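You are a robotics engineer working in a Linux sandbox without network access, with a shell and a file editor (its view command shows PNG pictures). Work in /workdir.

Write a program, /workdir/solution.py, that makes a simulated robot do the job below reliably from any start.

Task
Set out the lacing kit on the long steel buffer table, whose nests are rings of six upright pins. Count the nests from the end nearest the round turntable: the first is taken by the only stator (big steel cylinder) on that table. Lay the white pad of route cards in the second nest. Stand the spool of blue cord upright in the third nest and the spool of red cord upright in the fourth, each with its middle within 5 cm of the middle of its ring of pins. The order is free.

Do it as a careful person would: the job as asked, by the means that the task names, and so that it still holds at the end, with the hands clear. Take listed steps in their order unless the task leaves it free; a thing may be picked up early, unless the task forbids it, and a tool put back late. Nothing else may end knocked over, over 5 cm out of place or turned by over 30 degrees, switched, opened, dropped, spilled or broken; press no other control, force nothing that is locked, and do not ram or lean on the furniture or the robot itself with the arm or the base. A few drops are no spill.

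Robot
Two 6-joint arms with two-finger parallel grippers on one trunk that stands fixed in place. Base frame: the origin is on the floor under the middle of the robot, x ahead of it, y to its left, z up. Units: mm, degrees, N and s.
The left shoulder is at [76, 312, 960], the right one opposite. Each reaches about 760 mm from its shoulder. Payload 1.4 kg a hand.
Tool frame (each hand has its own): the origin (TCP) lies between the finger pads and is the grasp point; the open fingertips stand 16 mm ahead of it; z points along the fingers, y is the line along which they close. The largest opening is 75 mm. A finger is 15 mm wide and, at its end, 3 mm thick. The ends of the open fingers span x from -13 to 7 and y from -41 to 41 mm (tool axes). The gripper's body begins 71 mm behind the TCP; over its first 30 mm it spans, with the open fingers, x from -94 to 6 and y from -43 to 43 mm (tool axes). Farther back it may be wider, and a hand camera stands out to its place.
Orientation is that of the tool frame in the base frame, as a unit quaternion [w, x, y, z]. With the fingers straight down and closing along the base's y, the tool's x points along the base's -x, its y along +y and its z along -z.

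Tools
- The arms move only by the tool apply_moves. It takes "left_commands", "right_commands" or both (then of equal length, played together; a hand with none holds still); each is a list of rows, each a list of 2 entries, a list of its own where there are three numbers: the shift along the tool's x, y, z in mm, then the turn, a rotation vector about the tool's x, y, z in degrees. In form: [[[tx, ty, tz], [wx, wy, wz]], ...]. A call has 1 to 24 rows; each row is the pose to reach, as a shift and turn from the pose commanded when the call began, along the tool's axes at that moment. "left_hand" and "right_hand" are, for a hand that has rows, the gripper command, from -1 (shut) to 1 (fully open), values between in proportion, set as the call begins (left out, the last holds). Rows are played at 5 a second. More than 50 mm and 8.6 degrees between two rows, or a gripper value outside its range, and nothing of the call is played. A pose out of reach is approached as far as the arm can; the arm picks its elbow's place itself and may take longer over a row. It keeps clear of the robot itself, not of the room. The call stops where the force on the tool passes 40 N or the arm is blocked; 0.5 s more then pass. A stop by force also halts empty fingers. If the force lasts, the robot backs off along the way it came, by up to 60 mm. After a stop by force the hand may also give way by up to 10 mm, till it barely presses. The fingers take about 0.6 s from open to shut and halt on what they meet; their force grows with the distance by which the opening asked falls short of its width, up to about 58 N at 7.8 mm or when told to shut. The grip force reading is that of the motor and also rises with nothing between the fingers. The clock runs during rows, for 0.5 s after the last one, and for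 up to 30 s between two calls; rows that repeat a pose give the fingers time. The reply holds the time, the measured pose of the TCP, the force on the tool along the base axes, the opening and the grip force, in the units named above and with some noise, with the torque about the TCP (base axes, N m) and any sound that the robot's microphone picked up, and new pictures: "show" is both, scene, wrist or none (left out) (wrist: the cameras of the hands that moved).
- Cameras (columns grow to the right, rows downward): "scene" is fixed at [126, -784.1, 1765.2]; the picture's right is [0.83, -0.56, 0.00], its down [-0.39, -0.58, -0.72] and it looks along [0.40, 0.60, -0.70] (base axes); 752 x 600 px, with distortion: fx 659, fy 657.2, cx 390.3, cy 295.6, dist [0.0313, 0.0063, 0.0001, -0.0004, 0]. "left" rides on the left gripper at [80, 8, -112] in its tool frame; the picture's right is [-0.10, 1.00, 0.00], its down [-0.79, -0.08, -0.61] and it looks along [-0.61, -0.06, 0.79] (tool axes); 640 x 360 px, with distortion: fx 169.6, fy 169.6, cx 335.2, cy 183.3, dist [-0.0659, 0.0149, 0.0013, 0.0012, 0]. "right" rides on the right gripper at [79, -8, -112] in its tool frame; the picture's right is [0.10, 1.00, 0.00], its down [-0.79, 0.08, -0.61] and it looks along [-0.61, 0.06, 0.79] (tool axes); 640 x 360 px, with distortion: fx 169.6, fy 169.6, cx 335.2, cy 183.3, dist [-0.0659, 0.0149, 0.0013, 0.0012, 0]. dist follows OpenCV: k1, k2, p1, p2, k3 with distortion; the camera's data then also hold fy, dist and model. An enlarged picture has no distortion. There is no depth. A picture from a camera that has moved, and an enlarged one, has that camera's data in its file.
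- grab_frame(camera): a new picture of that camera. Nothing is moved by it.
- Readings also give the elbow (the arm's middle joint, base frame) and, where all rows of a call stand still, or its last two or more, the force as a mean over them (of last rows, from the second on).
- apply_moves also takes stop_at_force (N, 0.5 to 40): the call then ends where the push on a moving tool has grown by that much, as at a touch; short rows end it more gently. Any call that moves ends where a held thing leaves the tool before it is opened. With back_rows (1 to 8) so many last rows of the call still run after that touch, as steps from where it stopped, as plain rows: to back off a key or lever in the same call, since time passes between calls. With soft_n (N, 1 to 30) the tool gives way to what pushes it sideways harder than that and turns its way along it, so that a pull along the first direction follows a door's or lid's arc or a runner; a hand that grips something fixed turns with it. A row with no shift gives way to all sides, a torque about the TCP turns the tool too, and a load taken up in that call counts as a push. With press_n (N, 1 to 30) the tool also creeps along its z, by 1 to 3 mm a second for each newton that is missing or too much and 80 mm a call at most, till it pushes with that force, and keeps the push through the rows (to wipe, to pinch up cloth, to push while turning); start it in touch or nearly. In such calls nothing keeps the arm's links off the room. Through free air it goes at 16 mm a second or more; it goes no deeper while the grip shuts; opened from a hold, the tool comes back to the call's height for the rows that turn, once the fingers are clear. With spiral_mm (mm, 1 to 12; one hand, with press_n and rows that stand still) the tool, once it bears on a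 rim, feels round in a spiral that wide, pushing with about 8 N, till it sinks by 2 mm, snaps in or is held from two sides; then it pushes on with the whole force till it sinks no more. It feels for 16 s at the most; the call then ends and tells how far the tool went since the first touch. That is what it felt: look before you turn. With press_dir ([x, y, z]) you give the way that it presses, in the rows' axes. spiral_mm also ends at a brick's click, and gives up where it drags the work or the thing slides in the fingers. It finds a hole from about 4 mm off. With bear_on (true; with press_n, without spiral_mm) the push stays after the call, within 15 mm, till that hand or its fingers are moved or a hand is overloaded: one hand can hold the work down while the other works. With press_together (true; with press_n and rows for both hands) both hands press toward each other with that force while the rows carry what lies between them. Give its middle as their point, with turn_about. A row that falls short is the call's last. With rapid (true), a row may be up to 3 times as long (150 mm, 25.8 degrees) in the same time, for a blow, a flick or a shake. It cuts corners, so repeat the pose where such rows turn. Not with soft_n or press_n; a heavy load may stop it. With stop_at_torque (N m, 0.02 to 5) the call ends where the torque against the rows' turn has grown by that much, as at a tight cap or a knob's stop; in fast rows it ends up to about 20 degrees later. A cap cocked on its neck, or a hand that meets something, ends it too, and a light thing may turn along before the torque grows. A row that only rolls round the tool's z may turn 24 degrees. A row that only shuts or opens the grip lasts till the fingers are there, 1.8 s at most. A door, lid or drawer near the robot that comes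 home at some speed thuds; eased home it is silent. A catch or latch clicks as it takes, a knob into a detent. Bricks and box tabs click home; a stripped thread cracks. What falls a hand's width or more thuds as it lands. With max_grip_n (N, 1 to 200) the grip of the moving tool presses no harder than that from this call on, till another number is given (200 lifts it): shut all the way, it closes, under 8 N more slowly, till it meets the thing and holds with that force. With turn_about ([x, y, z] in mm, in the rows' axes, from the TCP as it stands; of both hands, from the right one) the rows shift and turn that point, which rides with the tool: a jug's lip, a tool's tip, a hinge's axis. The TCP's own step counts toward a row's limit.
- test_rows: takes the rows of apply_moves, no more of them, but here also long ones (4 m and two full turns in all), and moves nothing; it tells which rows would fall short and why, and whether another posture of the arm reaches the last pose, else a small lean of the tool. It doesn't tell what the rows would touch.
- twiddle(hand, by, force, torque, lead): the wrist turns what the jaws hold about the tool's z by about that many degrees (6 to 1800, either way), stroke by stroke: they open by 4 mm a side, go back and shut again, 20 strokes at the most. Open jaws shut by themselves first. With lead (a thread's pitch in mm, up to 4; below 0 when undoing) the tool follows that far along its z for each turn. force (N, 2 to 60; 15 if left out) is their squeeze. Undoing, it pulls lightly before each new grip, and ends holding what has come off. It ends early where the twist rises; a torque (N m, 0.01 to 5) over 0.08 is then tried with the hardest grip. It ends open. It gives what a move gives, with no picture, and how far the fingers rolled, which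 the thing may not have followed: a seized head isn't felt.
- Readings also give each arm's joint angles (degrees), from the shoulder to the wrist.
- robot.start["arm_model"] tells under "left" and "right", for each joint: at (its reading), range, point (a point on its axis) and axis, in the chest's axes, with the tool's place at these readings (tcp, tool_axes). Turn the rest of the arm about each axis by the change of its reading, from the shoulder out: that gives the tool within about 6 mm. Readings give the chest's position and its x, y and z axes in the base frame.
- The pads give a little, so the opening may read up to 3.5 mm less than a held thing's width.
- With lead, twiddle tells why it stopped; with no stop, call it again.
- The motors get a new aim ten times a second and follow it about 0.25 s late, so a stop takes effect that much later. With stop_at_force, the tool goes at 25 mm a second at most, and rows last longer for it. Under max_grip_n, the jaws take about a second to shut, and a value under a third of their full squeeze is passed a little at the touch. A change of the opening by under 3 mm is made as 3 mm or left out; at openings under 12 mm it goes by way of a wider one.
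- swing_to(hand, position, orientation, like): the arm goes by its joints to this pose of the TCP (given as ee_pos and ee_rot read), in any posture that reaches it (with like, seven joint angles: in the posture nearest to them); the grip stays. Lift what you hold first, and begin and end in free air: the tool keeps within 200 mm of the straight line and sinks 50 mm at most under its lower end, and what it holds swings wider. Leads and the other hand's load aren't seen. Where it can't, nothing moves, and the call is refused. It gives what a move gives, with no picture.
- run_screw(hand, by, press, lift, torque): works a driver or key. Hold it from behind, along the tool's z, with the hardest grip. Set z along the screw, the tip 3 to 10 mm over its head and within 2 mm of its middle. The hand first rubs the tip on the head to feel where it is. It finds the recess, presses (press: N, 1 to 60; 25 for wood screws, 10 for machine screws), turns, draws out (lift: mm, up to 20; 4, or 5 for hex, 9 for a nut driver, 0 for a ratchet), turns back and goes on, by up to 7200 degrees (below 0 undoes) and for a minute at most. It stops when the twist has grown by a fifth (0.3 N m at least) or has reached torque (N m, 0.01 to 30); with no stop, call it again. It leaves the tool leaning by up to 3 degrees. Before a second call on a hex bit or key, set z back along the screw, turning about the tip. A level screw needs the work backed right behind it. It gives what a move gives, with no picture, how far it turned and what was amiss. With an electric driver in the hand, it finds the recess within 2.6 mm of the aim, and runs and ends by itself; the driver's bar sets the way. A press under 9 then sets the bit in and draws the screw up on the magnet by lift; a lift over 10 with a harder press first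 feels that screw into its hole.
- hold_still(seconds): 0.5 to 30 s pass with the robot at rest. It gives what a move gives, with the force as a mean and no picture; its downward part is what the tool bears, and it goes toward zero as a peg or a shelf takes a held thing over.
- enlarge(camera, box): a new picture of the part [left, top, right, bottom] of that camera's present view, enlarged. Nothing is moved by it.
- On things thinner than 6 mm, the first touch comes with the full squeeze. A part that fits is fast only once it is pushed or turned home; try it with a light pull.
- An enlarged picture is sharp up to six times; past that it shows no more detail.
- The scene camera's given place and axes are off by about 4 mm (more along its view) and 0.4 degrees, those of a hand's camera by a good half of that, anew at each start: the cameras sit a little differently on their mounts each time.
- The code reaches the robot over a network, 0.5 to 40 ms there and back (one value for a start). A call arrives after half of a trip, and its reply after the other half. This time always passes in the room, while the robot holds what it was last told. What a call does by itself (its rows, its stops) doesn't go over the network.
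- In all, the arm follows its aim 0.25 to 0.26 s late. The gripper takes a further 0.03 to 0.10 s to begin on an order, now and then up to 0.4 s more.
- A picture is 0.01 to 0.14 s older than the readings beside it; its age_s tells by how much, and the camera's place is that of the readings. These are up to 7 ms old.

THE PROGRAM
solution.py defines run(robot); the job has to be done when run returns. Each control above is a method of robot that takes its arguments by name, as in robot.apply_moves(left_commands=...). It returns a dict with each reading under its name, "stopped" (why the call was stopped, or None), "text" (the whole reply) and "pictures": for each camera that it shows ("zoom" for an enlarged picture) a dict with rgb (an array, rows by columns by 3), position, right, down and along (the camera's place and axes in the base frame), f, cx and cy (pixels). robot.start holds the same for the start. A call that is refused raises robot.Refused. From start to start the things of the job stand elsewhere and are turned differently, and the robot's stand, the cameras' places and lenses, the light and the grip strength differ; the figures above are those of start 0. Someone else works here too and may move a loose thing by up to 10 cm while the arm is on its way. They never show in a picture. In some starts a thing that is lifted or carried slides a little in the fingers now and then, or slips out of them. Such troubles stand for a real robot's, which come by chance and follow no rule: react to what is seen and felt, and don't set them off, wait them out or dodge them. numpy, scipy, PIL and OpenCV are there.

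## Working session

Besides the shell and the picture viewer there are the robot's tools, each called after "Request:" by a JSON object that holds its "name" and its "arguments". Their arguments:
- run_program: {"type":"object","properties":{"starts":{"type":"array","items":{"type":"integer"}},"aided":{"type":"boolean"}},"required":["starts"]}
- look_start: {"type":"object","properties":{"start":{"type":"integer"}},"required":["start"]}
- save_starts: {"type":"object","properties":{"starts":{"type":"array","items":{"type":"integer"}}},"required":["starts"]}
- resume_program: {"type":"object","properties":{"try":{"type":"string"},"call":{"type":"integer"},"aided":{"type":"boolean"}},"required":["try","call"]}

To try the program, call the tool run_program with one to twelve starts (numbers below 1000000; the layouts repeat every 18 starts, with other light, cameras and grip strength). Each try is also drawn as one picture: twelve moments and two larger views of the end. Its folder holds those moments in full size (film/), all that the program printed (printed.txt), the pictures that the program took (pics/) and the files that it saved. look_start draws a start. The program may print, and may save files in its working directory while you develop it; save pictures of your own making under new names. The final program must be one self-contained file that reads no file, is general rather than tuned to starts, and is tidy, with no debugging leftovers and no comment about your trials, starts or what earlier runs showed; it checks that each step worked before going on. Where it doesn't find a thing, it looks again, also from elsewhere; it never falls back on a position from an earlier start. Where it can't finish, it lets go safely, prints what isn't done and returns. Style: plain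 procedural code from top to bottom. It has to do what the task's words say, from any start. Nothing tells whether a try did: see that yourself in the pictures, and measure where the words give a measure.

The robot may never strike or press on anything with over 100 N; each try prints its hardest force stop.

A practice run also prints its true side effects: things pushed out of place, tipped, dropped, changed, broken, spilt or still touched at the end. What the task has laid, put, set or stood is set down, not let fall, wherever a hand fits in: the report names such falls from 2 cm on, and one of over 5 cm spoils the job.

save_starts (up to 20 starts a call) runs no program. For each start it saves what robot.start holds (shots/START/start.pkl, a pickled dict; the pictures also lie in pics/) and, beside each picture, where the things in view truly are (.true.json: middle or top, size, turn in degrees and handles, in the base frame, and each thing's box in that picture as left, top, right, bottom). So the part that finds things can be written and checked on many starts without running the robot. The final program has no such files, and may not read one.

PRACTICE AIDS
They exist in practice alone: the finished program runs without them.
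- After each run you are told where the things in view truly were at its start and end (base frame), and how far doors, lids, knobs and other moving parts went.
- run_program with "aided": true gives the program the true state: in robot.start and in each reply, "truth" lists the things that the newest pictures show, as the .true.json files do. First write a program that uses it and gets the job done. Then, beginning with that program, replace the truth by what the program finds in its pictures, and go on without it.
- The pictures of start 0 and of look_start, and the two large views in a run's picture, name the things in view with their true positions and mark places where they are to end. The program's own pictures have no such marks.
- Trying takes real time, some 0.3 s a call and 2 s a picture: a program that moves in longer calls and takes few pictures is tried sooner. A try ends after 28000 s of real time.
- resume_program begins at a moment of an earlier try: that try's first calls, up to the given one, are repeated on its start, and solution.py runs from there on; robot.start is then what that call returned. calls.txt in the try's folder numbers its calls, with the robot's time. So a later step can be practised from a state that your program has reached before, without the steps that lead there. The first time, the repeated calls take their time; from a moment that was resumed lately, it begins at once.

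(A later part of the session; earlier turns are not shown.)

```bash
cd /workdir && ls && wc -l src/*.py && cat build.sh && cat src/a_base.py
```

```text
build.sh
d1.py
d2.py
d3.py
d4.py
devlib.py
drop.py
hv.pkl
mkres.py
mont.py
o1.txt
o2.txt
off.py
padc0.pkl
padc1.pkl
pics
runs
shots
solution.py
src
src_bak1
src_bak2
src_bak3
src_bak4
start0
t1.py
t10.py
t11.py
t12.py
t13.py
t14.py
t15.py
t16.py
t17.py
t18.py
t19.py
t2.py
t20.py
t21.py
t22.py
t23.py
t24.py
t25.py
t26.py
t27.py
t28.py
t29.py
t3.py
t30.py
t31.py
t32.py
t33.py
t34.py
t35.py
t36.py
t4.py
t5.py
t6.py
t7.py
t8.py
t9.py
tables.pkl
x1.py
   564 src/a_base.py
   339 src/b_arm.py
   503 src/c_task.py
    59 src/core0.py
    70 src/dbg.py
    31 src/e1.py
    62 src/e2.py
    61 src/e3.py
    18 src/e4.py
    20 src/e5.py
    18 src/e6.py
   163 src/k1.py
  1406 src/main.py
   286 src/v1.py
    37 src/v2.py
  3637 total
#!/bin/sh
cd /workdir; cat src/a_base.py src/b_arm.py src/c_task.py > src/main.py
if [ "$1" = final ]; then cp src/main.py solution.py; else cat src/main.py src/dbg.py > solution.py; fi
"""Sets out the lacing kit on the buffer table: red spool to nest 4, blue spool to nest 3, pad to nest 2.

The table is found by its rings of pins. The same pins tell, in each picture of a hand camera, where that
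hand truly is. Poses are 4 x 4 matrices; lengths are in mm and angles in degrees.
"""
from functools import partial
from types import SimpleNamespace

import cv2
import numpy as np
from scipy.spatial.transform import Rotation

UP = np.array([0.0, 0.0, 1.0])

# The table's frame has its origin on the top, in the middle of nest 1; the other nests follow along -y.
TABLE_Z, TABLE_HALF, NEST_PITCH = 1000.0, 134.0, 305.0
RING = np.array([[116.7, 21.1], [79.3, -87.6], [-30.5, -114.1], [-93.2, -72.7], [-118.4, 4.3], [-59.3, 102.7],
                 [50.1, 107.9]])
PIN_HEIGHT = 60.0
PIN_SIDES = [(10.2, 4), (10.2, 9), (10.2, 14), (5.7, 28), (5.7, 35), (5.7, 42), (5.5, 49), (4.4, 56)]
PIN_ARCS = [(10.2, 0, [-40, 0, 40]), (10.2, 17, [-40, 0, 40]), (10.2, 18, [-125, 125]), (3.6, 60, [0, 150, 210])]
STATOR_RADIUS, STATOR_BODY, STATOR_TOP, WINDING_RADIUS = 107.5, 167.0, 205.0, 89.0

# A spool's frame has its origin in the middle of its foot, the pad's in its very middle with x along its length.
SPOOL_RADIUS, SPOOL_HEIGHT, CORD_RADIUS, FLANGE = 35.0, 78.0, 30.0, 4.0
SPOOL_MIDDLE = UP * SPOOL_HEIGHT / 2
PAD_HALF = np.array([74.0, 52.5, 4.75])
NEST_OF = {"red": 4, "blue": 3, "pad": 2}
NAMES = {"red": "red spool", "blue": "blue spool", "pad": "pad"}

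SIDE = {"left": 1, "right": -1}
WRIST = np.array([-44.4, 0.0, -166.2])
UPPER_ARM, FOREARM, FOREARM_SET, WRIST_LINK = 264.0, 252.3, 13.76, 74.0
JOINT_LOW = np.array([-140, -88, 0, -88, -88, -118])
JOINT_HIGH = np.array([140, 118, 175, 88, 88, 118])
FULL_OPENING, FULL_GRIP = 75.0, 200.0


# ---------------------------------------------------------------- Geometry

def dot(a, b):
    return (a * b).sum(-1, keepdims=True)


def size(vectors):
    return np.linalg.norm(vectors, axis=-1)


def unit(vectors):
    return vectors / (size(vectors)[..., None] + 1e-9)


def grid(*ranges):
    return np.stack(np.meshgrid(*ranges, indexing="ij"), -1).reshape(-1, len(ranges)).astype(float)


def pose(rotation=np.eye(3), position=(0, 0, 0)):
    T = np.zeros(np.broadcast_shapes(np.shape(rotation)[:-2], np.shape(position)[:-1]) + (4, 4))
    T[..., :3, :3], T[..., :3, 3], T[..., 3, 3] = rotation, position, 1
    return T


def turn(degrees):
    degrees = np.array(degrees, float)
    return Rotation.from_rotvec(degrees.reshape(-1, 3), degrees=True).as_matrix().reshape(degrees.shape + (3,))


def facing(azimuth, pitch, roll=0):
    """A tool that points along the azimuth, pitched down from level; with no roll its camera is underneath."""
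    angles = np.stack(np.broadcast_arrays(azimuth, np.add(pitch, 90), roll), -1)
    return Rotation.from_euler("ZYZ", angles.reshape(-1, 3), degrees=True).as_matrix().reshape(angles.shape + (3,))


def azimuth_of(vectors):
    return np.degrees(np.arctan2(vectors[..., 1], vectors[..., 0]))


def tilt_of(T):
    return np.degrees(np.arccos(np.clip(T[..., 2, 2], -1, 1)))


def carry(T, points):
    """Points given in the frame T, in the frame that T is given in. Many frames give one set of points each."""
    points = np.asarray(points, float) @ np.swapaxes(T[..., :3, :3], -1, -2)
    return points + (T[..., None, :3, 3] if points.ndim == T.ndim else T[..., :3, 3])


def local(T, points):
    return carry(np.linalg.inv(T), points)


def difference(A, B):
    """The shift and the turn, along the base's axes, that lead from the poses A to the poses B."""
    R = B[..., :3, :3] @ np.swapaxes(A[..., :3, :3], -1, -2)
    spin = Rotation.from_matrix(R.reshape(-1, 3, 3)).as_rotvec(degrees=True).reshape(R.shape[:-1])
    return np.concatenate([B[..., :3, 3] - A[..., :3, 3], spin], -1)


def moved(T, step):
    return pose(turn(step[..., 3:]) @ T[..., :3, :3], T[..., :3, 3] + step[..., :3])


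def shifted(T, shift):
    return pose(T[..., :3, :3], T[..., :3, 3] + shift)


def nudged(T, step, pivot):
    """T turned by step[3:] about the pivot, then shifted by step[:3]."""
    R = turn(step[3:])
    return pose(R, pivot - R @ pivot + step[:3]) @ T


def swing(a, b):
    """The least turn that takes the direction a to the direction b."""
    return np.degrees(np.arccos(np.clip(dot(a, b), -1, 1))) * unit(np.cross(a, b))


def between(A, B, count):
    shares = np.arange(1, count + 1)[:, None] / count
    return moved(A[..., None, :, :], difference(A, B)[..., None, :] * shares)


def circle(radius, z, count):
    a = np.arange(count) * 2 * np.pi / count
    return np.column_stack([radius * np.cos(a), radius * np.sin(a), np.full(count, z)])


def nest(number):
    return np.array([0, NEST_PITCH * (1 - number), 0])


def pins(nests):
    return np.array([nest(number) + [x, y, 0] for number in nests for x, y in RING])


# ---------------------------------------------------------------- Pictures and outlines

def camera_pose(picture):
    return pose(np.column_stack([picture["right"], picture["down"], picture["along"]]), picture["position"])


def as_view(picture, camera):
    return SimpleNamespace(rgb=np.asarray(picture["rgb"], np.float32), pose=camera, eye=camera[:3, 3],
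                           focal=np.array([picture["f"], picture.get("fy", picture["f"])]),
                           centre=np.array([picture["cx"], picture["cy"]]), dist=picture.get("dist", np.zeros(5)))


def project(view, points):
    ray = (points - view.eye) @ view.pose[:3, :3]
    depth = np.maximum(ray[..., 2], 1e-3)
    x, y = np.clip(ray[..., 0] / depth, -9, 9), np.clip(ray[..., 1] / depth, -9, 9)
    k1, k2, p1, p2, k3 = view.dist
    r = x * x + y * y
    gain = 1 + r * (k1 + r * (k2 + r * k3))
    pixels = np.stack([x * gain + 2 * p1 * x * y + p2 * (r + 2 * x * x),
                       y * gain + 2 * p2 * x * y + p1 * (r + 2 * y * y)], -1) * view.focal + view.centre
    pixels[(ray[..., 2] < 10) | (r > 5)] = -1000
    return pixels


def in_frame(view, pixels, margin=2):
    return np.all((pixels > margin) & (pixels < np.array(view.rgb.shape[1::-1]) - 1 - margin), -1)


def sample(image, pixels):
    flat = np.asarray(pixels, np.float32).reshape(-1, 2)
    padded = np.vstack([flat, np.zeros((-len(flat) % 1024, 2), np.float32)]).reshape(-1, 1024, 2)
    values = cv2.remap(image, padded, None, cv2.INTER_LINEAR).reshape(-1, *image.shape[2:])
    return values[:len(flat)].reshape(pixels.shape[:-1] + image.shape[2:])


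def blur(image, sigma):
    return cv2.GaussianBlur(image, (0, 0), sigma)


def lightness(view):
    return np.log(blur(view.rgb.mean(2), 1.5) + 10)


def gradient(image):
    sharp = blur(image, 0.8) - blur(image, 3.2)
    return np.dstack([cv2.Sobel(sharp, cv2.CV_32F, 1, 0), cv2.Sobel(sharp, cv2.CV_32F, 0, 1)]) / 8


def grey_gradient(view):
    return gradient(np.log(view.rgb.mean(2) + 40)) / 0.02


def edge_field(grad):
    """Per pixel: how clear an edge is there (0 to 1), as a vector at twice the angle of its normal."""
    gx, gy = grad[..., 0], grad[..., 1]
    return np.dstack([gx * gx - gy * gy, 2 * gx * gy]) / (gx * gx + gy * gy + 1)[..., None]


def normals(view, points, tangents):
    pixels = project(view, points)
    along = unit(project(view, points + tangents) - pixels)
    return pixels, np.stack([along[..., 1], -along[..., 0]], -1)


def edge_match(field, pixels, normal):
    value = sample(field, pixels)
    nx, ny = normal[..., 0], normal[..., 1]
    return value[..., 0] * (nx * nx - ny * ny) + value[..., 1] * 2 * nx * ny


def joined(parts):
    return np.vstack([points for points, _ in parts]), np.vstack([tangents for _, tangents in parts])


def round_outline(centre, eye, sides, arcs):
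    """Points and tangents on the outline of an upright round thing as seen from eye.
    sides: (radius, height); arcs: (radius, height, angles from the side that faces the eye)."""
    to_eye = (eye - centre)[:2]
    front = np.arctan2(to_eye[1], to_eye[0])
    points, tangents = [], []
    for radius, z in sides:
        for sign in (-1, 1):
            a = front + sign * np.arccos(radius / max(size(to_eye), radius))
            points.append([radius * np.cos(a), radius * np.sin(a), z])
            tangents.append([0, 0, sign])
    for radius, z, angles in arcs:
        for a in front + np.radians(angles):
            points.append([radius * np.cos(a), radius * np.sin(a), z])
            tangents.append([-np.sin(a), np.cos(a), 0])
    return centre + np.array(points), np.array(tangents, float)


def search_outline(view, field, outline, T, pivot, sigma, blurs, count=3000, keep=40):
    """Poses near T, best first, at which the outline covers the most edges; a coarse-to-fine random search.
    sigma is how far each of the six freedoms (shift, and turn about the pivot) is expected to be off."""
    points, tangents = outline(local(T, view.eye))
    points = carry(T, points)
    pixels, normal = normals(view, points, tangents @ T[:3, :3].T)
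    shown = in_frame(view, pixels, -2 * blurs[0])
    if shown.sum() < 12:
        return [T]
    rng = np.random.default_rng(0)
    points, pixels, normal, sigma = points[shown], pixels[shown], normal[shown], np.array(sigma, float)
    slope = np.hstack([dot(project(view, carry(nudged(np.eye(4), 0.01 * step, pivot), points)) - pixels, normal)
                       for step in np.diag(sigma)]).clip(-1, 1) / 0.01
    steps, spread = np.zeros((1, 6)), np.eye(6)
    for width in blurs:
        steps = steps[np.arange(count) % len(steps)]
        steps[keep:] += rng.standard_normal((count - keep, 6)) @ spread.T
        some = rng.permutation(len(points))[:250]
        tried = carry(pose(turn(steps[:, 3:] * sigma[3:]), pivot + steps[:, :3] * sigma[:3]), (points[some] - pivot)[None])
        score = edge_match(blur(field, width), project(view, tried), normal[some]).mean(1) - 0.002 * size(steps) ** 2
        metric = slope.T @ slope / len(slope) / width ** 2 + np.eye(6)
        kept = []
        for i in np.argsort(-score)[:10 * keep]:
            apart = steps[kept] - steps[i]
            if len(kept) < keep and np.all(dot(apart @ metric, apart) > 0.7):
                kept.append(i)
        steps, spread = steps[kept], 0.5 * np.linalg.cholesky(np.linalg.inv(metric))
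    return [nudged(T, step * sigma, pivot) for step in steps]


def outline_misses(view, points, target, normal, T):
    return dot(project(view, carry(T, points)) - target, normal)[:, 0]


def fit_outline(view, grad, outline, T, pivot, sigma, reaches, signed=False):
    """The pose near T at which the outline lies on the picture's edges, which are sought within each of the
    reaches (pixels) in turn; and for each point of the outline how well an edge bears it out (0 to 1)."""
    step, sigma, start = np.zeros(6), np.array(sigma, float), T
    for reach in reaches:
        points, tangents = outline(local(T, view.eye))
        pixels, normal = normals(view, carry(T, points), tangents @ T[:3, :3].T)
        offsets = np.linspace(-1.5, 1.5, 49) * (reach + 1)
        values = sample(grad, pixels[:, None] + offsets[:, None] * normal[:, None])
        across = dot(values, normal[:, None])[..., 0]
        across = np.maximum(across, 0) if signed else np.abs(across)
        peak = (across >= np.roll(across, 1, 1)) & (across > np.roll(across, -1, 1))
        clear = peak * (across ** 2 / (size(values) ** 2 + 1)) ** 2
        best = (clear * across ** 0.3 * np.exp(-0.5 * (offsets / reach) ** 2))[:, 1:-1].argmax(1) + 1
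        weight = clear[np.arange(len(best)), best] * in_frame(view, pixels)
        misses = partial(outline_misses, view, points, pixels + offsets[best, None] * normal, normal)
        for _ in range(3):
            miss = misses(nudged(start, step, pivot))
            slope = np.column_stack([misses(nudged(start, step + 0.01 * e, pivot)) - miss for e in np.eye(6)]) / 0.01
            w = weight * (np.abs(slope).max(1) < 500) / (1 + (2 * miss / reach) ** 2) / (2 * reach) ** 2
            step = step - np.linalg.solve(slope.T @ (slope * w[:, None]) + np.diag(sigma ** -2),
                                          slope.T @ (w * miss) + step / sigma ** 2)
        T = nudged(start, step, pivot)
    return T, weight * np.exp(-0.5 * (misses(T) / reaches[-1]) ** 2)


def hidden_by(view, T, balls):
    """The pixels that are covered by these balls, given in the frame T."""
    mask = np.zeros(view.rgb.shape[:2], np.uint8)
    directions = unit(np.random.default_rng(0).standard_normal((60, 3)))
    for ball in balls:
        pixels = project(view, carry(T, ball[:3] + ball[3] * directions))
        if pixels.min() > -1000:
            cv2.fillConvexPoly(mask, cv2.convexHull(pixels.astype(np.int32)), 1)
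    return cv2.morphologyEx(mask, cv2.MORPH_CLOSE, np.ones((15, 15))) > 0


# ---------------------------------------------------------------- Finding the table

def pins_outline(feet, eye):
    return joined([round_outline(foot, eye, PIN_SIDES, PIN_ARCS) for foot in feet])


def in_sight(feet, eye):
    """Which of these pins are near the eye and not hidden by the stator."""
    line = (feet - eye)[..., :2]
    nearest = eye[..., :2] + line * np.clip(-dot(line, eye[..., :2]) / dot(line, line), 0, 1)
    return (size(nearest) > STATOR_RADIUS + 3) & (size(feet - eye) < 480)


def table_outline(eye):
    """The pins in sight, the stator, and the table's front edge."""
    feet = pins(range(1, 6))
    feet = feet[in_sight(feet, eye)]
    stator = round_outline(np.zeros(3), eye, [(STATOR_RADIUS, z) for z in range(65, 165, 8)],
                           [(STATOR_RADIUS, STATOR_BODY, range(-60, 61, 6))])
    edge = grid([-TABLE_HALF], eye[1] + np.arange(-300, 301, 12), [0])
    return joined([round_outline(foot, eye, PIN_SIDES, PIN_ARCS) for foot in feet]
                  + [stator, (edge, np.tile([0, 1, 0], (len(edge), 1)))])


def pin_likeness(view, field, feet):
    """How much the picture looks as if a lone pin stood at each of these places."""
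    side = unit(np.cross(UP, view.eye - feet))
    busy, soft = blur(size(field), 1.5), blur(field, 1.0)
    _, normal = normals(view, feet + 30 * UP, UP)
    total = 0
    for radius, z in PIN_SIDES[::2] + PIN_SIDES[-1:]:
        for sign in (-1, 1):
            total += edge_match(soft, project(view, feet + sign * radius * side + z * UP), normal)
            total -= sample(busy, project(view, feet + sign * (radius + 14) * side + z * UP))
    return np.maximum(total / 10, 0).astype(np.float32)


def stator_likeness(view, field, T):
    """How much the picture looks as if a stator stood at T: a steel cylinder under a pale ring of winding."""
    eye = local(T, view.eye)
    points, tangents = round_outline(np.zeros(3), eye, [(STATOR_RADIUS, z) for z in range(40, 165, 15)],
                                     [(STATOR_RADIUS, STATOR_BODY, range(-85, 90, 5))])
    edges = edge_match(blur(field, 1.2), *normals(view, carry(T, points), tangents @ T[:3, :3].T)).mean()
    light, ring = lightness(view), circle(WINDING_RADIUS, STATOR_TOP - 13, 60)
    across = 19 * unit(np.cross(np.cross(UP, ring), ring - eye))
    middle, *flanks = (project(view, carry(T, ring + k * across)) for k in (0, -1, 1))
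    contrast = sum(np.tanh((sample(light, middle) - sample(light, flank)) / 0.3) * in_frame(view, flank)
                   for flank in flanks)
    return edges + (contrast * in_frame(view, middle)).mean() / 2


def find_table(view):
    """The table's frame in a view of the scene, or None. The row of pin rings is found first, then the
    ring that holds the stator."""
    grad = grey_gradient(view)
    field = edge_field(grad)
    step, xs, ys = 3.0, np.arange(100, 1050, 3.0), np.arange(-1300, 1100, 3.0)
    likeness = pin_likeness(view, field, grid(xs, ys, [TABLE_Z])).reshape(len(xs), len(ys))
    likeness = blur(cv2.dilate(likeness, np.ones((2, 2))), 0.8).T.copy()
    origins = grid(np.arange(330, 800, step), np.arange(0, NEST_PITCH, step), [TABLE_Z])
    guesses = []
    for yaw in np.arange(-20, 20.1, 0.5):
        spots = origins[:, None] + pins(range(5)) @ turn(yaw * UP).T
        score = sample(likeness, (spots[..., :2] - [xs[0], ys[0]]) / step).sum(1)
        guesses.append((score.max(), pose(turn(yaw * UP), origins[score.argmax()])))
    T = max(guesses, key=lambda guess: guess[0])[1]

    feet, sigma = pins(range(-2, 7)), [8, 8, 8, 0.4, 0.4, 0.6]
    seen = sample(likeness, (carry(T, feet)[:, :2] - [xs[0], ys[0]]) / step).reshape(-1, len(RING))
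    clearest = pins(np.argsort(-np.median(seen, 1))[:3] - 2)
    outline, pivot = partial(pins_outline, clearest), carry(T, clearest).mean(0)
    T = search_outline(view, field, outline, T, pivot, sigma, [2, 1.5, 1, 0.7, 0.7], 1500, 20)[0]
    T, _ = fit_outline(view, grad, outline, T, pivot, sigma, [1.5, 1, 0.7])

    _, support = fit_outline(view, grad, partial(pins_outline, feet), T, pivot, np.full(6, 1e-3), [0.7])
    shown = in_frame(view, project(view, carry(T, feet + 30 * UP)), 12)
    per_pin = support.reshape(len(feet), -1).mean(1)
    evidence = ((per_pin - 0.6 * np.percentile(per_pin[shown], 85)) * shown).reshape(-1, len(RING)).sum(1)
    firsts = [T @ pose(position=nest(number)) for number in range(-2, 4)]
    T = firsts[np.argmax([stator_likeness(view, field, first) + 0.3 * evidence[i + 1:].sum()
                          for i, first in enumerate(firsts)])]
    T, support = fit_outline(view, grad, partial(pins_outline, pins(range(2, 6))), T, carry(T, nest(3)), sigma,
                             [1.5, 1, 0.7])
    return T if support.sum() > 100 else None


def fit_table(view, grad, table, pivot, sigma):
    """Where the table appears to be in a hand camera's view, near where it should be, or None."""
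    found = search_outline(view, edge_field(grad), table_outline, table, pivot, sigma, [8, 6, 4, 3, 2, 1.5, 1, 1])
    fits = [fit_outline(view, grad, table_outline, T, pivot, sigma, [2, 1.5, 1]) for T in found[:3]]
    T, support = max(fits, key=lambda fit: fit[1].sum())
    return T if support.sum() > 65 else None


# ---------------------------------------------------------------- Finding the spools and the pad

def cord_colour(view, colour):
    """Per pixel: how clearly it has the colour of this cord (0 to 1)."""
    rgb = blur(view.rgb, 0.7)
    rgb = rgb / np.median((rgb[::4, ::4] + 1) / (rgb[::4, ::4, 1:2] + 1), (0, 1))
    own, rest = (rgb[..., 0], rgb[..., 2]) if colour == "red" else (rgb[..., 2], rgb[..., 0])
    return np.clip(((own - np.maximum(rgb[..., 1], rest)) / (own + 15) - 0.17) / 0.15, 0, 1)


def other_end(spools):
    return spools @ pose(turn([180, 0, 0]), SPOOL_HEIGHT * UP)


def cord_cover(view, cord, T):
    """Roughly, how well the patch of cord colour in the picture is that of a spool at each of the poses T."""
    T = np.where(local(T, view.eye)[:, 2:, None] < SPOOL_MIDDLE[2], other_end(T), T)
    eye = local(T, view.eye)
    top = np.clip(72 - 8 * (eye[:, 2:] - SPOOL_HEIGHT) / size(eye[:, None, :2]), 15, 72)
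    inside = grid([CORD_RADIUS], [-55, -20, 20, 55], [0.1, 0.5, 0.9])
    around = np.vstack([grid([36], [-90, 90], [15, 35, 55]), grid([28], [-40, 0, 40], [SPOOL_HEIGHT]),
                        grid([34], [-40, 0, 40], [2])])
    cover = 0
    for weight, spots, z in ((1, inside, 6 + inside[:, 2] * (top - 6)), (-1.5, around, around[:, 2])):
        a = np.radians(azimuth_of(eye)[:, None] + spots[:, 1])
        points = np.stack(np.broadcast_arrays(spots[:, 0] * np.cos(a), spots[:, 0] * np.sin(a), z), -1)
        cover += weight * sample(cord, project(view, carry(T, points))).mean(1)
    return cover


def cord_overlap(view, cord, T):
    """How far the cord of a spool at the pose T and the patch of cord colour about it coincide (up to 1)."""
    def paint(mask, points, value):
        return cv2.fillConvexPoly(mask, cv2.convexHull(project(view, carry(T, points)).round().astype(np.int32)), value)

    ends, height = (FLANGE, SPOOL_HEIGHT - FLANGE), local(T, view.eye)[2]
    mask = paint(np.zeros(cord.shape, np.uint8), np.vstack([circle(CORD_RADIUS, z, 24) for z in ends]), 1)
    reach = np.sqrt(mask.sum())
    about = cv2.distanceTransform(1 - mask, cv2.DIST_L2, 3) < reach
    if not ends[0] < height < ends[1]:
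        paint(mask, circle(SPOOL_RADIUS, np.clip(height, *ends), 24), 0)
    return ((cord * mask).sum() + 0.002 * reach ** 2) / (np.maximum(cord ** 2 * about, mask).sum() + 0.004 * reach ** 2 + 20)


def spool_outline(eye):
    """The outline of a spool with its rounded rims, seen from above its middle, less what its top flange hides."""
    rim, top, under = SPOOL_RADIUS - 0.7, SPOOL_HEIGHT - 0.7, SPOOL_HEIGHT - FLANGE
    above, around = eye[2] > SPOOL_HEIGHT, np.arange(-174, 180, 12)
    near = np.cos(np.radians(around)) > rim / max(size(eye[:2]), rim)
    sides = [(CORD_RADIUS - 1, z) for z in np.linspace(12, 68, 16)] + [(rim, 2)]
    points, tangents = round_outline(np.zeros(3), eye, sides, [(rim, 0, around[near])])
    at_flange = points + (eye - points) * (under - points[:, 2:]) / (eye[2] - points[:, 2:])
    shown = ~above | (size(at_flange[:, :2]) > rim + 2)
    arcs = [(rim, under, around[near]), (rim, top, np.r_[around[~near], around[~near] + 6] if above else around[near])]
    flange = round_outline(np.zeros(3), eye, [(rim, z) for z in (75, 76, 77)] * int(near.sum() > 8), arcs)
    return joined([(points[shown], tangents[shown]), flange])


def fit_spool(view, grad, cord, T, pivot, sigma):
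    """The spool's pose near T that suits the picture best, and how well it does by outline and colour (up to 2)."""
    flip = other_end if local(T, view.eye)[2] < SPOOL_MIDDLE[2] else np.array
    found = search_outline(view, edge_field(grad), spool_outline, flip(T), pivot, sigma, [3, 2, 1.5, 1, 0.7], 600, 12)
    fits = [fit_outline(view, grad, spool_outline, guess, pivot, sigma, [1.5, 1]) for guess in (*found[:3], flip(T))]
    return max(((flip(T), support.mean() + cord_overlap(view, cord, T)) for T, support in fits), key=lambda fit: fit[1])


def resting_spools(places, azimuth, tilt):
    """Poses of a spool that rests on the table with its middle over these places, tilted toward the azimuth."""
    height = SPOOL_RADIUS * np.sin(np.radians(tilt)) + SPOOL_MIDDLE[2] * np.cos(np.radians(tilt))
    return pose(facing(azimuth, tilt - 90), places * [1, 1, 0] + (TABLE_Z + height) * UP) @ pose(position=-SPOOL_MIDDLE)


def find_spool(view, table, colour, last):
    """The pose of the spool of this colour where it is seen on the table, upright, lying or leaning, or None.
    One that has fallen over may show little of its cord, so it is also sought where it was last seen."""
    cord, grad = cord_colour(view, colour), grey_gradient(view)
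    flat, free = [5, 5, 1, 0.01, 0.01, 10], [5, 5, 3, 8, 8, 10]
    best, score = None, 0.8
    if last is not None and tilt_of(last) > 10:
        T, fit = fit_spool(view, grad, cord, last, carry(last, SPOOL_MIDDLE), flat if abs(tilt_of(last) - 90) < 3 else free)
        if fit > score and tilt_of(T) > 10:
            best, score = T, fit
    places = table @ pose(position=grid(np.arange(-135, 136, 3), np.arange(-1300, 0, 3), [0]))
    cover = cord_cover(view, cord, places)
    if score > 1.25 or cover.max() < 0.05:
        return best

    foot = np.median(places[cover > cover.max() - 0.03, :3, 3], 0)
    T, fit = fit_spool(view, grad, cord, pose(position=foot), foot, [5, 5, 1, 0.01, 0.01, 0.01])
    if fit > score:
        best, score = T, fit
    if score > 1.25:
        return best

    places = foot + grid(range(-80, 81, 5), range(-80, 81, 5), [0])
    for tilt, azimuths, sigma, doubt in ((90, range(0, 180, 15), flat, 0.05), (65, range(0, 360, 20), free, 0.13),
                                         (20, range(0, 360, 60), free, 0.15)):
        spools = np.array([resting_spools(places, azimuth, tilt) for azimuth in azimuths])
        cover = np.array([cord_cover(view, cord, T) for T in spools])
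        for i in np.argsort(-cover.max(1))[:3]:
            T = spools[i, cover[i].argmax()]
            T, fit = fit_spool(view, grad, cord, T, carry(T, SPOOL_MIDDLE), sigma)
            if fit - doubt > score and tilt_of(T) > 10:
                best, score = T, fit - doubt
    return best


def pad_rim(count):
    """Points round the pad's edge, and the outward direction at each."""
    points, outward = [], []
    for out in np.array([[1, 0, 0], [0, 1, 0], [-1, 0, 0], [0, -1, 0]]):
        points += [(out + share * np.cross(UP, out)) * PAD_HALF for share in np.linspace(-0.88, 0.88, count)]
        outward += [out] * count
    return np.array(points), np.array(outward, float)


def pad_silhouette(eye, count):
    rim, outward = pad_rim(count)
    eye = eye[..., None, :]
    return rim - np.sign(dot(eye - rim, outward) * eye[..., 2:]) * PAD_HALF * UP, np.cross(UP, outward)


def pad_outline(eye):
    """The pad's silhouette, and the other edges of the sides that face the eye."""
    points, tangents = pad_silhouette(eye, 20)
    near = points[:, 2] * eye[2] < 0
    return joined([(points, tangents), (points[near] * [1, 1, -1], tangents[near])])


def pad_likeness(view, field, T):
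    """How much the picture looks as if the pad lay at each of the poses T: pale, plain and with sharp edges."""
    points, tangents = pad_silhouette(local(T, view.eye), 5)
    rim, outward = pad_rim(5)
    light = lightness(view)
    pixels, normal = normals(view, carry(T, points), tangents @ np.swapaxes(T[:, :3, :3], 1, 2))
    inside = sample(light, project(view, carry(T, (0.7 * rim + PAD_HALF * UP)[None])))
    outside = sample(light, project(view, carry(T, points + 10 * outward)))
    likeness = edge_match(blur(field, 2), pixels, normal) + 0.3 * np.tanh((inside - outside) / 0.2)
    return (likeness * in_frame(view, pixels)).mean(1) - 0.5 * inside.std(1)


def fit_pad(view, grad, T, sigma):
    T = search_outline(view, edge_field(grad), pad_outline, T, T[:3, 3], sigma, [3, 2, 1.5, 1, 0.7], 1000, 15)[0]
    T, support = fit_outline(view, grad, pad_outline, T, T[:3, 3], sigma, [1.5, 1])
    return T, support.mean()


def find_pad(view, table, xs, ys, z, last):
    """The pad's pose where it is seen lying flat at this height with its middle among these places, or None.
    Less evidence will do where it was last seen."""
    grad = grey_gradient(view)
    field = edge_field(grad)
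    places = grid(xs, ys, [z + PAD_HALF[2]])
    tries = []
    for yaw in range(0, 180, 6):
        T = table @ pose(turn(yaw * UP), places)
        likeness = pad_likeness(view, field, T)
        tries.append((likeness.max(), T[likeness.argmax()]))
    guesses = [T for _, T in sorted(tries, key=lambda entry: -entry[0])[:3]]
    if last is not None and tilt_of(last) < 3 and abs(last[2, 3] - guesses[0][2, 3]) < 3:
        guesses.append(last)
    T, support = max((fit_pad(view, grad, T, [8, 8, 0.4, 0.3, 0.3, 5]) for T in guesses), key=lambda fit: fit[1])
    as_before = len(guesses) > 3 and size(T[:3, 3] - last[:3, 3]) < 14 and abs(T[:3, 0] @ last[:3, 1]) < 0.1
    clear = support > 0.42 and pad_likeness(view, field, T[None])[0] > 0.6
    return T if clear or (as_before and support > 0.38) else None


def finger_outline(eye):
    """The inner edges of the fully open fingers, in the tool frame."""
    edges = np.array([[0.75 * z - 17, sign * FULL_OPENING / 2, z] for sign in (-1, 1) for z in range(12, -28, -2)])
    return edges, np.tile([0.6, 0, 0.8], (len(edges), 1))
```

```bash
cd /workdir && cat src/b_arm.py
```

```text
# ---------------------------------------------------------------- The arms' reach and room

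def arm_base(hand):
    return np.array([60.0, 300.0 * SIDE[hand], 960.0])


def arm_posture(hand, T):
    """For tool poses T: the six joint angles, and the places of the shoulder, the elbow and the two wrist joints."""
    wrist = T[..., :3, 3] + T[..., :3, :3] @ WRIST
    out = unit((wrist - arm_base(hand)) * [1, 1, 0])
    side = np.cross(UP, out)
    aside = np.arcsin(np.clip(dot(T[..., :3, 2], side), -1, 1))
    link = unit(T[..., :3, 2] - np.sin(aside) * side)
    shoulder, knuckle = arm_base(hand) + 20 * out, wrist - WRIST_LINK * link
    span = knuckle - shoulder
    bend = np.arccos(np.clip((dot(span, span) - UPPER_ARM ** 2 - FOREARM ** 2) / (2 * UPPER_ARM * FOREARM), -1, 1))
    lean = np.arctan2(dot(span, out), dot(span, UP))
    lean -= np.arctan2(FOREARM * np.sin(bend), UPPER_ARM + FOREARM * np.cos(bend))
    elbow = shoulder + UPPER_ARM * (np.sin(lean) * out + np.cos(lean) * UP)
    bend += np.radians(FOREARM_SET)
    nod = (np.arctan2(dot(link, out), dot(link, UP)) - lean - bend + np.pi) % (2 * np.pi) - np.pi
    axis = np.cross(side, link)
    roll = np.arctan2(-dot(T[..., :3, 1], axis), dot(T[..., :3, 0], axis))
    angles = np.concatenate([np.arctan2(out[..., 1:2], out[..., :1]), lean, bend, nod, aside, roll], -1)
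    return np.degrees(angles), (shoulder, elbow, knuckle, wrist)


def gripper_balls(hand, opening):
    """The gripper with its camera, as rows of x, y, z and radius in the tool frame; the camera comes first."""
    balls = [[83, 8 * SIDE[hand], -116, 22], [45, 4 * SIDE[hand], -130, 14], [10, 0, -130, 14]]
    balls += [[-44, 0, z, 34] for z in (-110, -140)]
    balls += [[x, y, -86, 19] for x in (-78, -44, -10) for y in (-27, 0, 27)]
    for z, width, count in ((13, 13, 2), (2, 21, 2), (-12, 31, 2), (-28, 43, 3), (-46, 60, 3), (-62, 95, 4)):
        radius = 2 + 0.16 * (16 - z)
        for x in np.linspace(5 - radius, 5 - width + radius, count):
            balls += [[x, sign * (opening / 2 + radius), z, radius + 1] for sign in (-1, 1)]
    return np.array(balls, float)


def thing_balls(name, T):
    """A spool or the pad at the pose T, as rows of x, y, z and radius."""
    if name == "pad":
        centres, radius = np.vstack([0.93 * pad_rim(6)[0], grid([-35, 0, 35], [-20, 20], [0])]), 9
    else:
        centres, radius = np.vstack([circle(24, z, 8) for z in (10, 39, 68)]), 13
    return np.column_stack([carry(T, centres), np.full(len(centres), radius)])


def column(place, radius, height):
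    """An upright cylinder that stands at this place: x, y, radius, bottom and top."""
    return [place[0], place[1], radius, place[2], place[2] + height]


def fixtures(table):
    """What stands on the table and isn't to be moved, and the robot's stand, as upright cylinders."""
    parts = [(nest(1), STATOR_RADIUS, STATOR_BODY), (nest(1), 103, STATOR_TOP), ([-88, 20, 0], 40, 310)]
    parts += [(foot, 7, PIN_HEIGHT) for foot in pins(range(1, 6))]
    parts += [(foot, 10.5, 18) for foot in pins(range(2, 5))]
    parts += [(nest(number) + [113, 128, 0], 24, 85) for number in range(1, 6)]
    parts += [(nest(5), 140, SPOOL_HEIGHT)]
    stand = [column([-60, y, 0], 190, 915) for y in (-300, 0, 300)] + [column([60, y, 0], 50, 1000) for y in (-300, 300)]
    return [column(carry(table, place), radius, height) for place, radius, height in parts] + stand


def obstacles(cell, but=None):
    """The fixtures and the loose things, but for one, as upright cylinders."""
    found = fixtures(cell.table)
    if cell.things["pad"] is None:
        found.append(column(carry(cell.table, STATOR_TOP * UP), STATOR_RADIUS + 60, 10))
    for name, T in cell.things.items():
        if T is None or name == but:
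            continue
        if name != "pad" and tilt_of(T) < 10:
            found.append(column(T[:3, 3], SPOOL_RADIUS, SPOOL_HEIGHT))
        else:
            found += [column(ball[:3] - ball[3] * UP, ball[3] + 3, 2 * ball[3]) for ball in thing_balls(name, T)]
    return found


def arm_columns(hand, T):
    _, (shoulder, elbow, knuckle, wrist) = arm_posture(hand, T)
    gripper = carry(T, [[-44, 0, -90], [-10, 0, -30], [50, 0, -116]])
    return [column(place - 60 * UP, 60, 120) for place in (shoulder, elbow, (elbow + knuckle) / 2, knuckle, wrist, *gripper)]


def corner(a, b):
    return np.hypot(np.maximum(a, 0), np.maximum(b, 0)) + np.minimum(np.maximum(a, b), 0)


def gaps(table, cylinders, points):
    """How far each point is from the table, from what lies behind it, and from the cylinders."""
    x, _, z = np.moveaxis(local(table, points), -1, 0)
    gap = np.minimum(corner(-TABLE_HALF - x, z), 175 - x).astype(np.float32)
    x, y, z = np.moveaxis(points, -1, 0).astype(np.float32)
    low, high = y.min() - 100, y.max() + 100
    for cx, cy, radius, bottom, top in np.array(cylinders, np.float32):
        if low - radius < cy < high + radius:
            gap = np.minimum(gap, corner(np.hypot(x - cx, y - cy) - radius, np.maximum(z - top, bottom - z)))
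    return gap


def as_read(arm, T):
    """What the arm's readings are when its tool truly is at the poses T."""
    return shifted(T, -arm.offset) @ pose(arm.twist.T)


def ease(arm, balls, table, cylinders, T):
    """How much room the arm has at the tool poses T, in mm; the end of its reach or of a joint's range bounds it too."""
    angles, joints = arm_posture(arm.hand, as_read(arm, T))
    slack = np.minimum(angles - JOINT_LOW, JOINT_HIGH - angles).min(-1)
    room = np.array(np.minimum(3 * slack, 1.2 * (UPPER_ARM + FOREARM - size(joints[2] - joints[0])) - 2))
    reached = room > 0
    if reached.any():
        shoulder, elbow, knuckle, wrist = (joint[reached][:, None] for joint in joints)
        centres = carry(T[reached], balls[None, :, :3])
        links = elbow + np.linspace(0, 1, 5)[:, None] * (knuckle - elbow)
        free = gaps(table, cylinders, np.hstack([centres, links, wrist])) - np.r_[balls[:, 3], [45] * 6]
        offsets, upper = centres - shoulder, elbow - shoulder
        own = size(offsets - upper * np.clip(dot(offsets, upper) / UPPER_ARM ** 2, 0, 1)) - balls[:, 3] - 35
        room[reached] = np.minimum(room[reached], np.minimum(free.min(1), own.min(1)))
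    return room


def route_costs(start, vias, goal, room_at, count):
    """For routes by way of these poses: their length, weighted by how tight they are, and their least room."""
    ends = np.broadcast_to(np.array([start, goal]), (len(vias), 2, 4, 4))
    stops = np.concatenate([ends[:, :1], vias, ends[:, 1:]], 1)
    steps = difference(stops[:, :-1], stops[:, 1:])
    lengths = np.hypot(size(steps[..., :3]), 3 * size(steps[..., 3:]))
    room = room_at(between(stops[:, :-1], stops[:, 1:], count))
    tightness = (np.maximum(35 - room, 0) / 8) ** 2 + 3 * np.maximum(8 - room, 0)
    return (lengths * (1 + tightness.mean(-1))).sum(1) + 20 * tightness.max((1, 2)), room.min((1, 2))


def plan_route(start, goal, room_at):
    """Poses that lead from start to goal by a short way with room to spare, or None."""
    rng = np.random.default_rng(0)
    at_ends = min(room_at(start), room_at(goal))
    best = between(start, goal, 3)[None, :2]
    for spread in (1, 1, 0.6, 0.6, 0.4, 0.3, 0.2, 0.1, 0):
        least = route_costs(start, best[:1], goal, room_at, 30)[1][0]
        if least > 30 or spread == 0:
            break
        steps = rng.standard_normal((120, 2, 6)) * spread * [70, 70, 70, 10, 10, 15]
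        steps[:len(best)] = 0
        vias = moved(best[np.arange(120) % len(best)], steps)
        best = vias[np.argsort(route_costs(start, vias, goal, room_at, 10)[0])[:5]]
    return [*best[0], goal] if least > min(at_ends - 3, 6) else None


# ---------------------------------------------------------------- Moving and looking

STILL = [[0, 0, 0], [0, 0, 0]]


def other(hand):
    return "left" if hand == "right" else "right"


def note(cell, reply):
    for hand, arm in cell.arms.items():
        w, x, y, z = reply[hand + "_ee_rot"]
        arm.read = pose(Rotation.from_quat([x, y, z, w]).as_matrix(), reply[hand + "_ee_pos"])
        arm.width, arm.squeeze = reply[hand + "_gripper_width"], reply[hand + "_grip_force"]
    return reply


def tool(cell, hand):
    """The tool's true pose: its reading, corrected by what its camera last saw."""
    arm = cell.arms[hand]
    return shifted(arm.read @ pose(arm.twist), arm.offset)


def holding(cell, hand):
    arm = cell.arms[hand]
    return arm.load is not None and (5 < arm.width < 12 if arm.load == "pad" else 64 < arm.width < 73)


def room_for(cell, hand):
    """A function that tells the room at poses of this hand as it is now. What it holds is to stay over the table."""
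    arm = cell.arms[hand]
    balls = gripper_balls(hand, arm.width)
    cylinders = obstacles(cell, arm.load) + arm_columns(other(hand), tool(cell, other(hand)))
    if not arm.load:
        return partial(ease, arm, balls, cell.table, cylinders)

    def room_with_load(T):
        within_edge = (np.linalg.inv(cell.table) @ T @ arm.in_hand)[..., 0, 3] + TABLE_HALF
        room = ease(arm, np.vstack([balls, thing_balls(arm.load, arm.in_hand)]), cell.table, cylinders, T)
        return np.minimum(room, 0.4 * within_edge)
    return room_with_load


def room_around(cell, hand, name, opening):
    """A function that tells the room at poses of this hand round a thing, which itself doesn't count."""
    return partial(ease, cell.arms[hand], gripper_balls(hand, opening), cell.table, obstacles(cell, name))


def follow(cell, hand, stops, pace=35, **options):
    """Leads the tool in straight lines through these poses. False if it was stopped or fell short."""
    arm = cell.arms[hand]
    stops = [as_read(arm, stop) for stop in stops]
    while stops:
        path = [arm.rest]
        while stops and len(path) <= 24:
            step = difference(path[-1], stops[0])
            count = int(max(size(step[:3]), 5 * size(step[3:])) / pace) + 1
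            path += list(between(path[-1], stops[0], count))
            if len(path) <= 25:
                stops.pop(0)
        path = np.array(path[1:25])
        rows = [[T[:3, 3].tolist(), Rotation.from_matrix(T[:3, :3]).as_rotvec(degrees=True).tolist()]
                for T in np.linalg.inv(arm.rest) @ path]
        reply = note(cell, cell.robot.apply_moves(**{hand + "_commands": rows}, **options))
        miss = difference(path[-1], arm.read)
        if reply["stopped"] or size(miss[:3]) > 50 or size(miss[3:]) > 10:
            print(f"The {hand} arm stopped: {reply['stopped'] or 'it fell short'}")
            arm.rest = arm.read
            return False
        arm.rest = moved(path[-1], 0.5 * miss)
        if arm.load and not holding(cell, hand):
            return False
    return True


def settle(cell, hand, goal, tolerance, **options):
    """Brings the tool to the goal within the tolerance along its own axes, as far as the joints' friction lets it."""
    for _ in range(5):
        if np.all(np.abs(local(goal, tool(cell, hand)[:3, 3])) < tolerance):
            break
        if not follow(cell, hand, [goal], 15, **options):
            return False
    return True


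def parking_pose(cell, hand):
    """A roomy pose on the robot's side of the table."""
    rotation = facing(np.arange(20, 51, 10)[:, None] * SIDE[hand], [30, 45])
    poses = pose(rotation, arm_base(hand) + 270 * unit(rotation[..., 2] * [1, 1, 0]) + 170 * UP).reshape(-1, 4, 4)
    return poses[room_for(cell, hand)(poses).argmax()]


def travel(cell, hand, goal):
    """Takes the hand to the goal by a free way, if need be round by the robot's side. False if it doesn't get there."""
    arm, start, room_at = cell.arms[hand], tool(cell, hand), room_for(cell, hand)
    route = plan_route(start, goal, room_at)
    if route is None and not arm.load:
        aside = parking_pose(cell, hand)
        legs = [plan_route(start, aside, room_at), plan_route(aside, goal, room_at)]
        route = legs[0] + legs[1] if all(legs) else None
    if route is None:
        print(f"The {hand} arm has no free way to {goal[:3, 3].round()}")
        return False
    arm.parked = False
    return follow(cell, hand, route, 22 if arm.load else 35)


def set_opening(cell, hand, opening, force=FULL_GRIP):
    note(cell, cell.robot.apply_moves(**{hand + "_commands": [STILL], hand + "_hand": 2 * opening / FULL_OPENING - 1},
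                                      max_grip_n=force))


def park(cell, hand):
    arm = cell.arms[hand]
    arm.parked = arm.parked or travel(cell, hand, parking_pose(cell, hand))
    return arm.parked


def scene_view(cell):
    return as_view(cell.robot.grab_frame(camera="scene")["pictures"]["scene"], cell.scene_camera)


def hand_view(cell, hand):
    """A picture from the hand's camera, fitted to the table, by which the hand's true pose is brought up to
    date. None if the table can't be made out in it."""
    arm = cell.arms[hand]
    picture = note(cell, cell.robot.apply_moves(**{hand + "_commands": [STILL]}, show="wrist"))["pictures"][hand]
    view = as_view(picture, arm.mount)
    grad = grey_gradient(view)
    if arm.width > FULL_OPENING - 1 and not arm.load:
        fingers, support = fit_outline(view, grad, finger_outline, np.eye(4), np.zeros(3),
                                       [0.01, 2, 0.01, 0.01, 0.01, 0.01], [3, 2, 1])
        if support.mean() > 0.65:
            arm.mount_errors.append(fingers[1, 3])
    mount = shifted(arm.mount, [0, -np.median(arm.mount_errors or [0]), 0])

    T = tool(cell, hand)
    view = as_view(picture, T @ mount)
    balls = gripper_balls(hand, arm.width)[3:]
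    if arm.load:
        balls = np.vstack([balls, thing_balls(arm.load, arm.in_hand)])
    fit = partial(fit_table, view, grad * ~hidden_by(view, T, balls)[..., None], cell.table, carry(T, WRIST / 2))
    table = fit([6, 6, 6, 1.5, 1.5, 1.5]) if arm.calibrated else None
    if table is None:
        table = fit([12, 12, 12, 3, 3, 3])
    if table is None:
        print(f"The {hand} camera can't make out the table")
        return None
    T = cell.table @ np.linalg.inv(table) @ T
    arm.twist, arm.offset, arm.calibrated = arm.read[:3, :3].T @ T[:3, :3], T[:3, 3] - arm.read[:3, 3], True
    return as_view(picture, T @ mount)


def in_picture(cameras, points):
    """Which of the points a hand's camera shows past the fingers, from each of these poses."""
    x, y, z = np.moveaxis(local(cameras, points[None]), -1, 0)
    return (np.abs(x) < 1.7 * z) & (y > -z) & (y < np.where(np.abs(x) > 0.8 * z, z, -0.17 * z))


def lookout(cell, hand, place):
    """Takes the hand to a roomy pose from which its camera looks down on all round this place and sees enough
    pins, and gives the view from there, or None. Each call for the same place looks from somewhere else."""
    if not park(cell, other(hand)):
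        return None
    arm = cell.arms[hand]
    offset, pitch, roll, right, down, distance = grid(range(-45, 61, 15), range(5, 50, 10), [-90, -45, 0, 45, 90],
                                                      [-0.9, -0.6, -0.3, 0, 0.3, 0.6, 0.9], [-0.6, -0.45], [250, 300]).T
    rotation = facing(azimuth_of(place - arm_base(hand)) + offset * SIDE[hand], pitch, roll)
    in_tool = carry(arm.mount, distance[:, None] * unit(np.column_stack([right, down, np.ones(len(right))])))
    poses = pose(rotation, place) @ pose(position=-in_tool)
    cameras = poses @ arm.mount
    eyes, feet = cameras[:, :3, 3], pins(range(1, 6)) + 30 * UP
    pins_shown = in_picture(cameras, carry(cell.table, feet)) & in_sight(feet, local(cell.table, eyes)[:, None])
    sight_line = eyes[:, None] + np.linspace(0.1, 0.6, 6)[:, None] * (place - eyes)[:, None]
    room = room_for(cell, hand)(poses)
    merit = (np.minimum(room, 50) + 70 * in_picture(cameras, place + circle(85, 0, 12)).mean(1)
             + 4 * np.minimum(pins_shown.sum(1), 8) + np.minimum(gaps(cell.table, fixtures(cell.table), sight_line).min(1), 30)
             + 1.5 * np.minimum(np.degrees(np.arcsin((eyes[:, 2] - place[2]) / distance)), 28)
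             - 0.05 * distance - 0.05 * np.abs(offset) - 0.05 * np.abs(roll) - 5 * np.abs(right) - 1000 * (room < 25))
    for _ in range(2):
        used = sum(np.exp(-(size(eyes - eye) / 40) ** 2) for eye in arm.lookouts)
        best = (merit - 15 * used).argmax()
        arm.lookouts.append(eyes[best])
        view = hand_view(cell, hand) if room[best] > 10 and travel(cell, hand, poses[best]) else None
        if view is not None:
            return view
    return None
```

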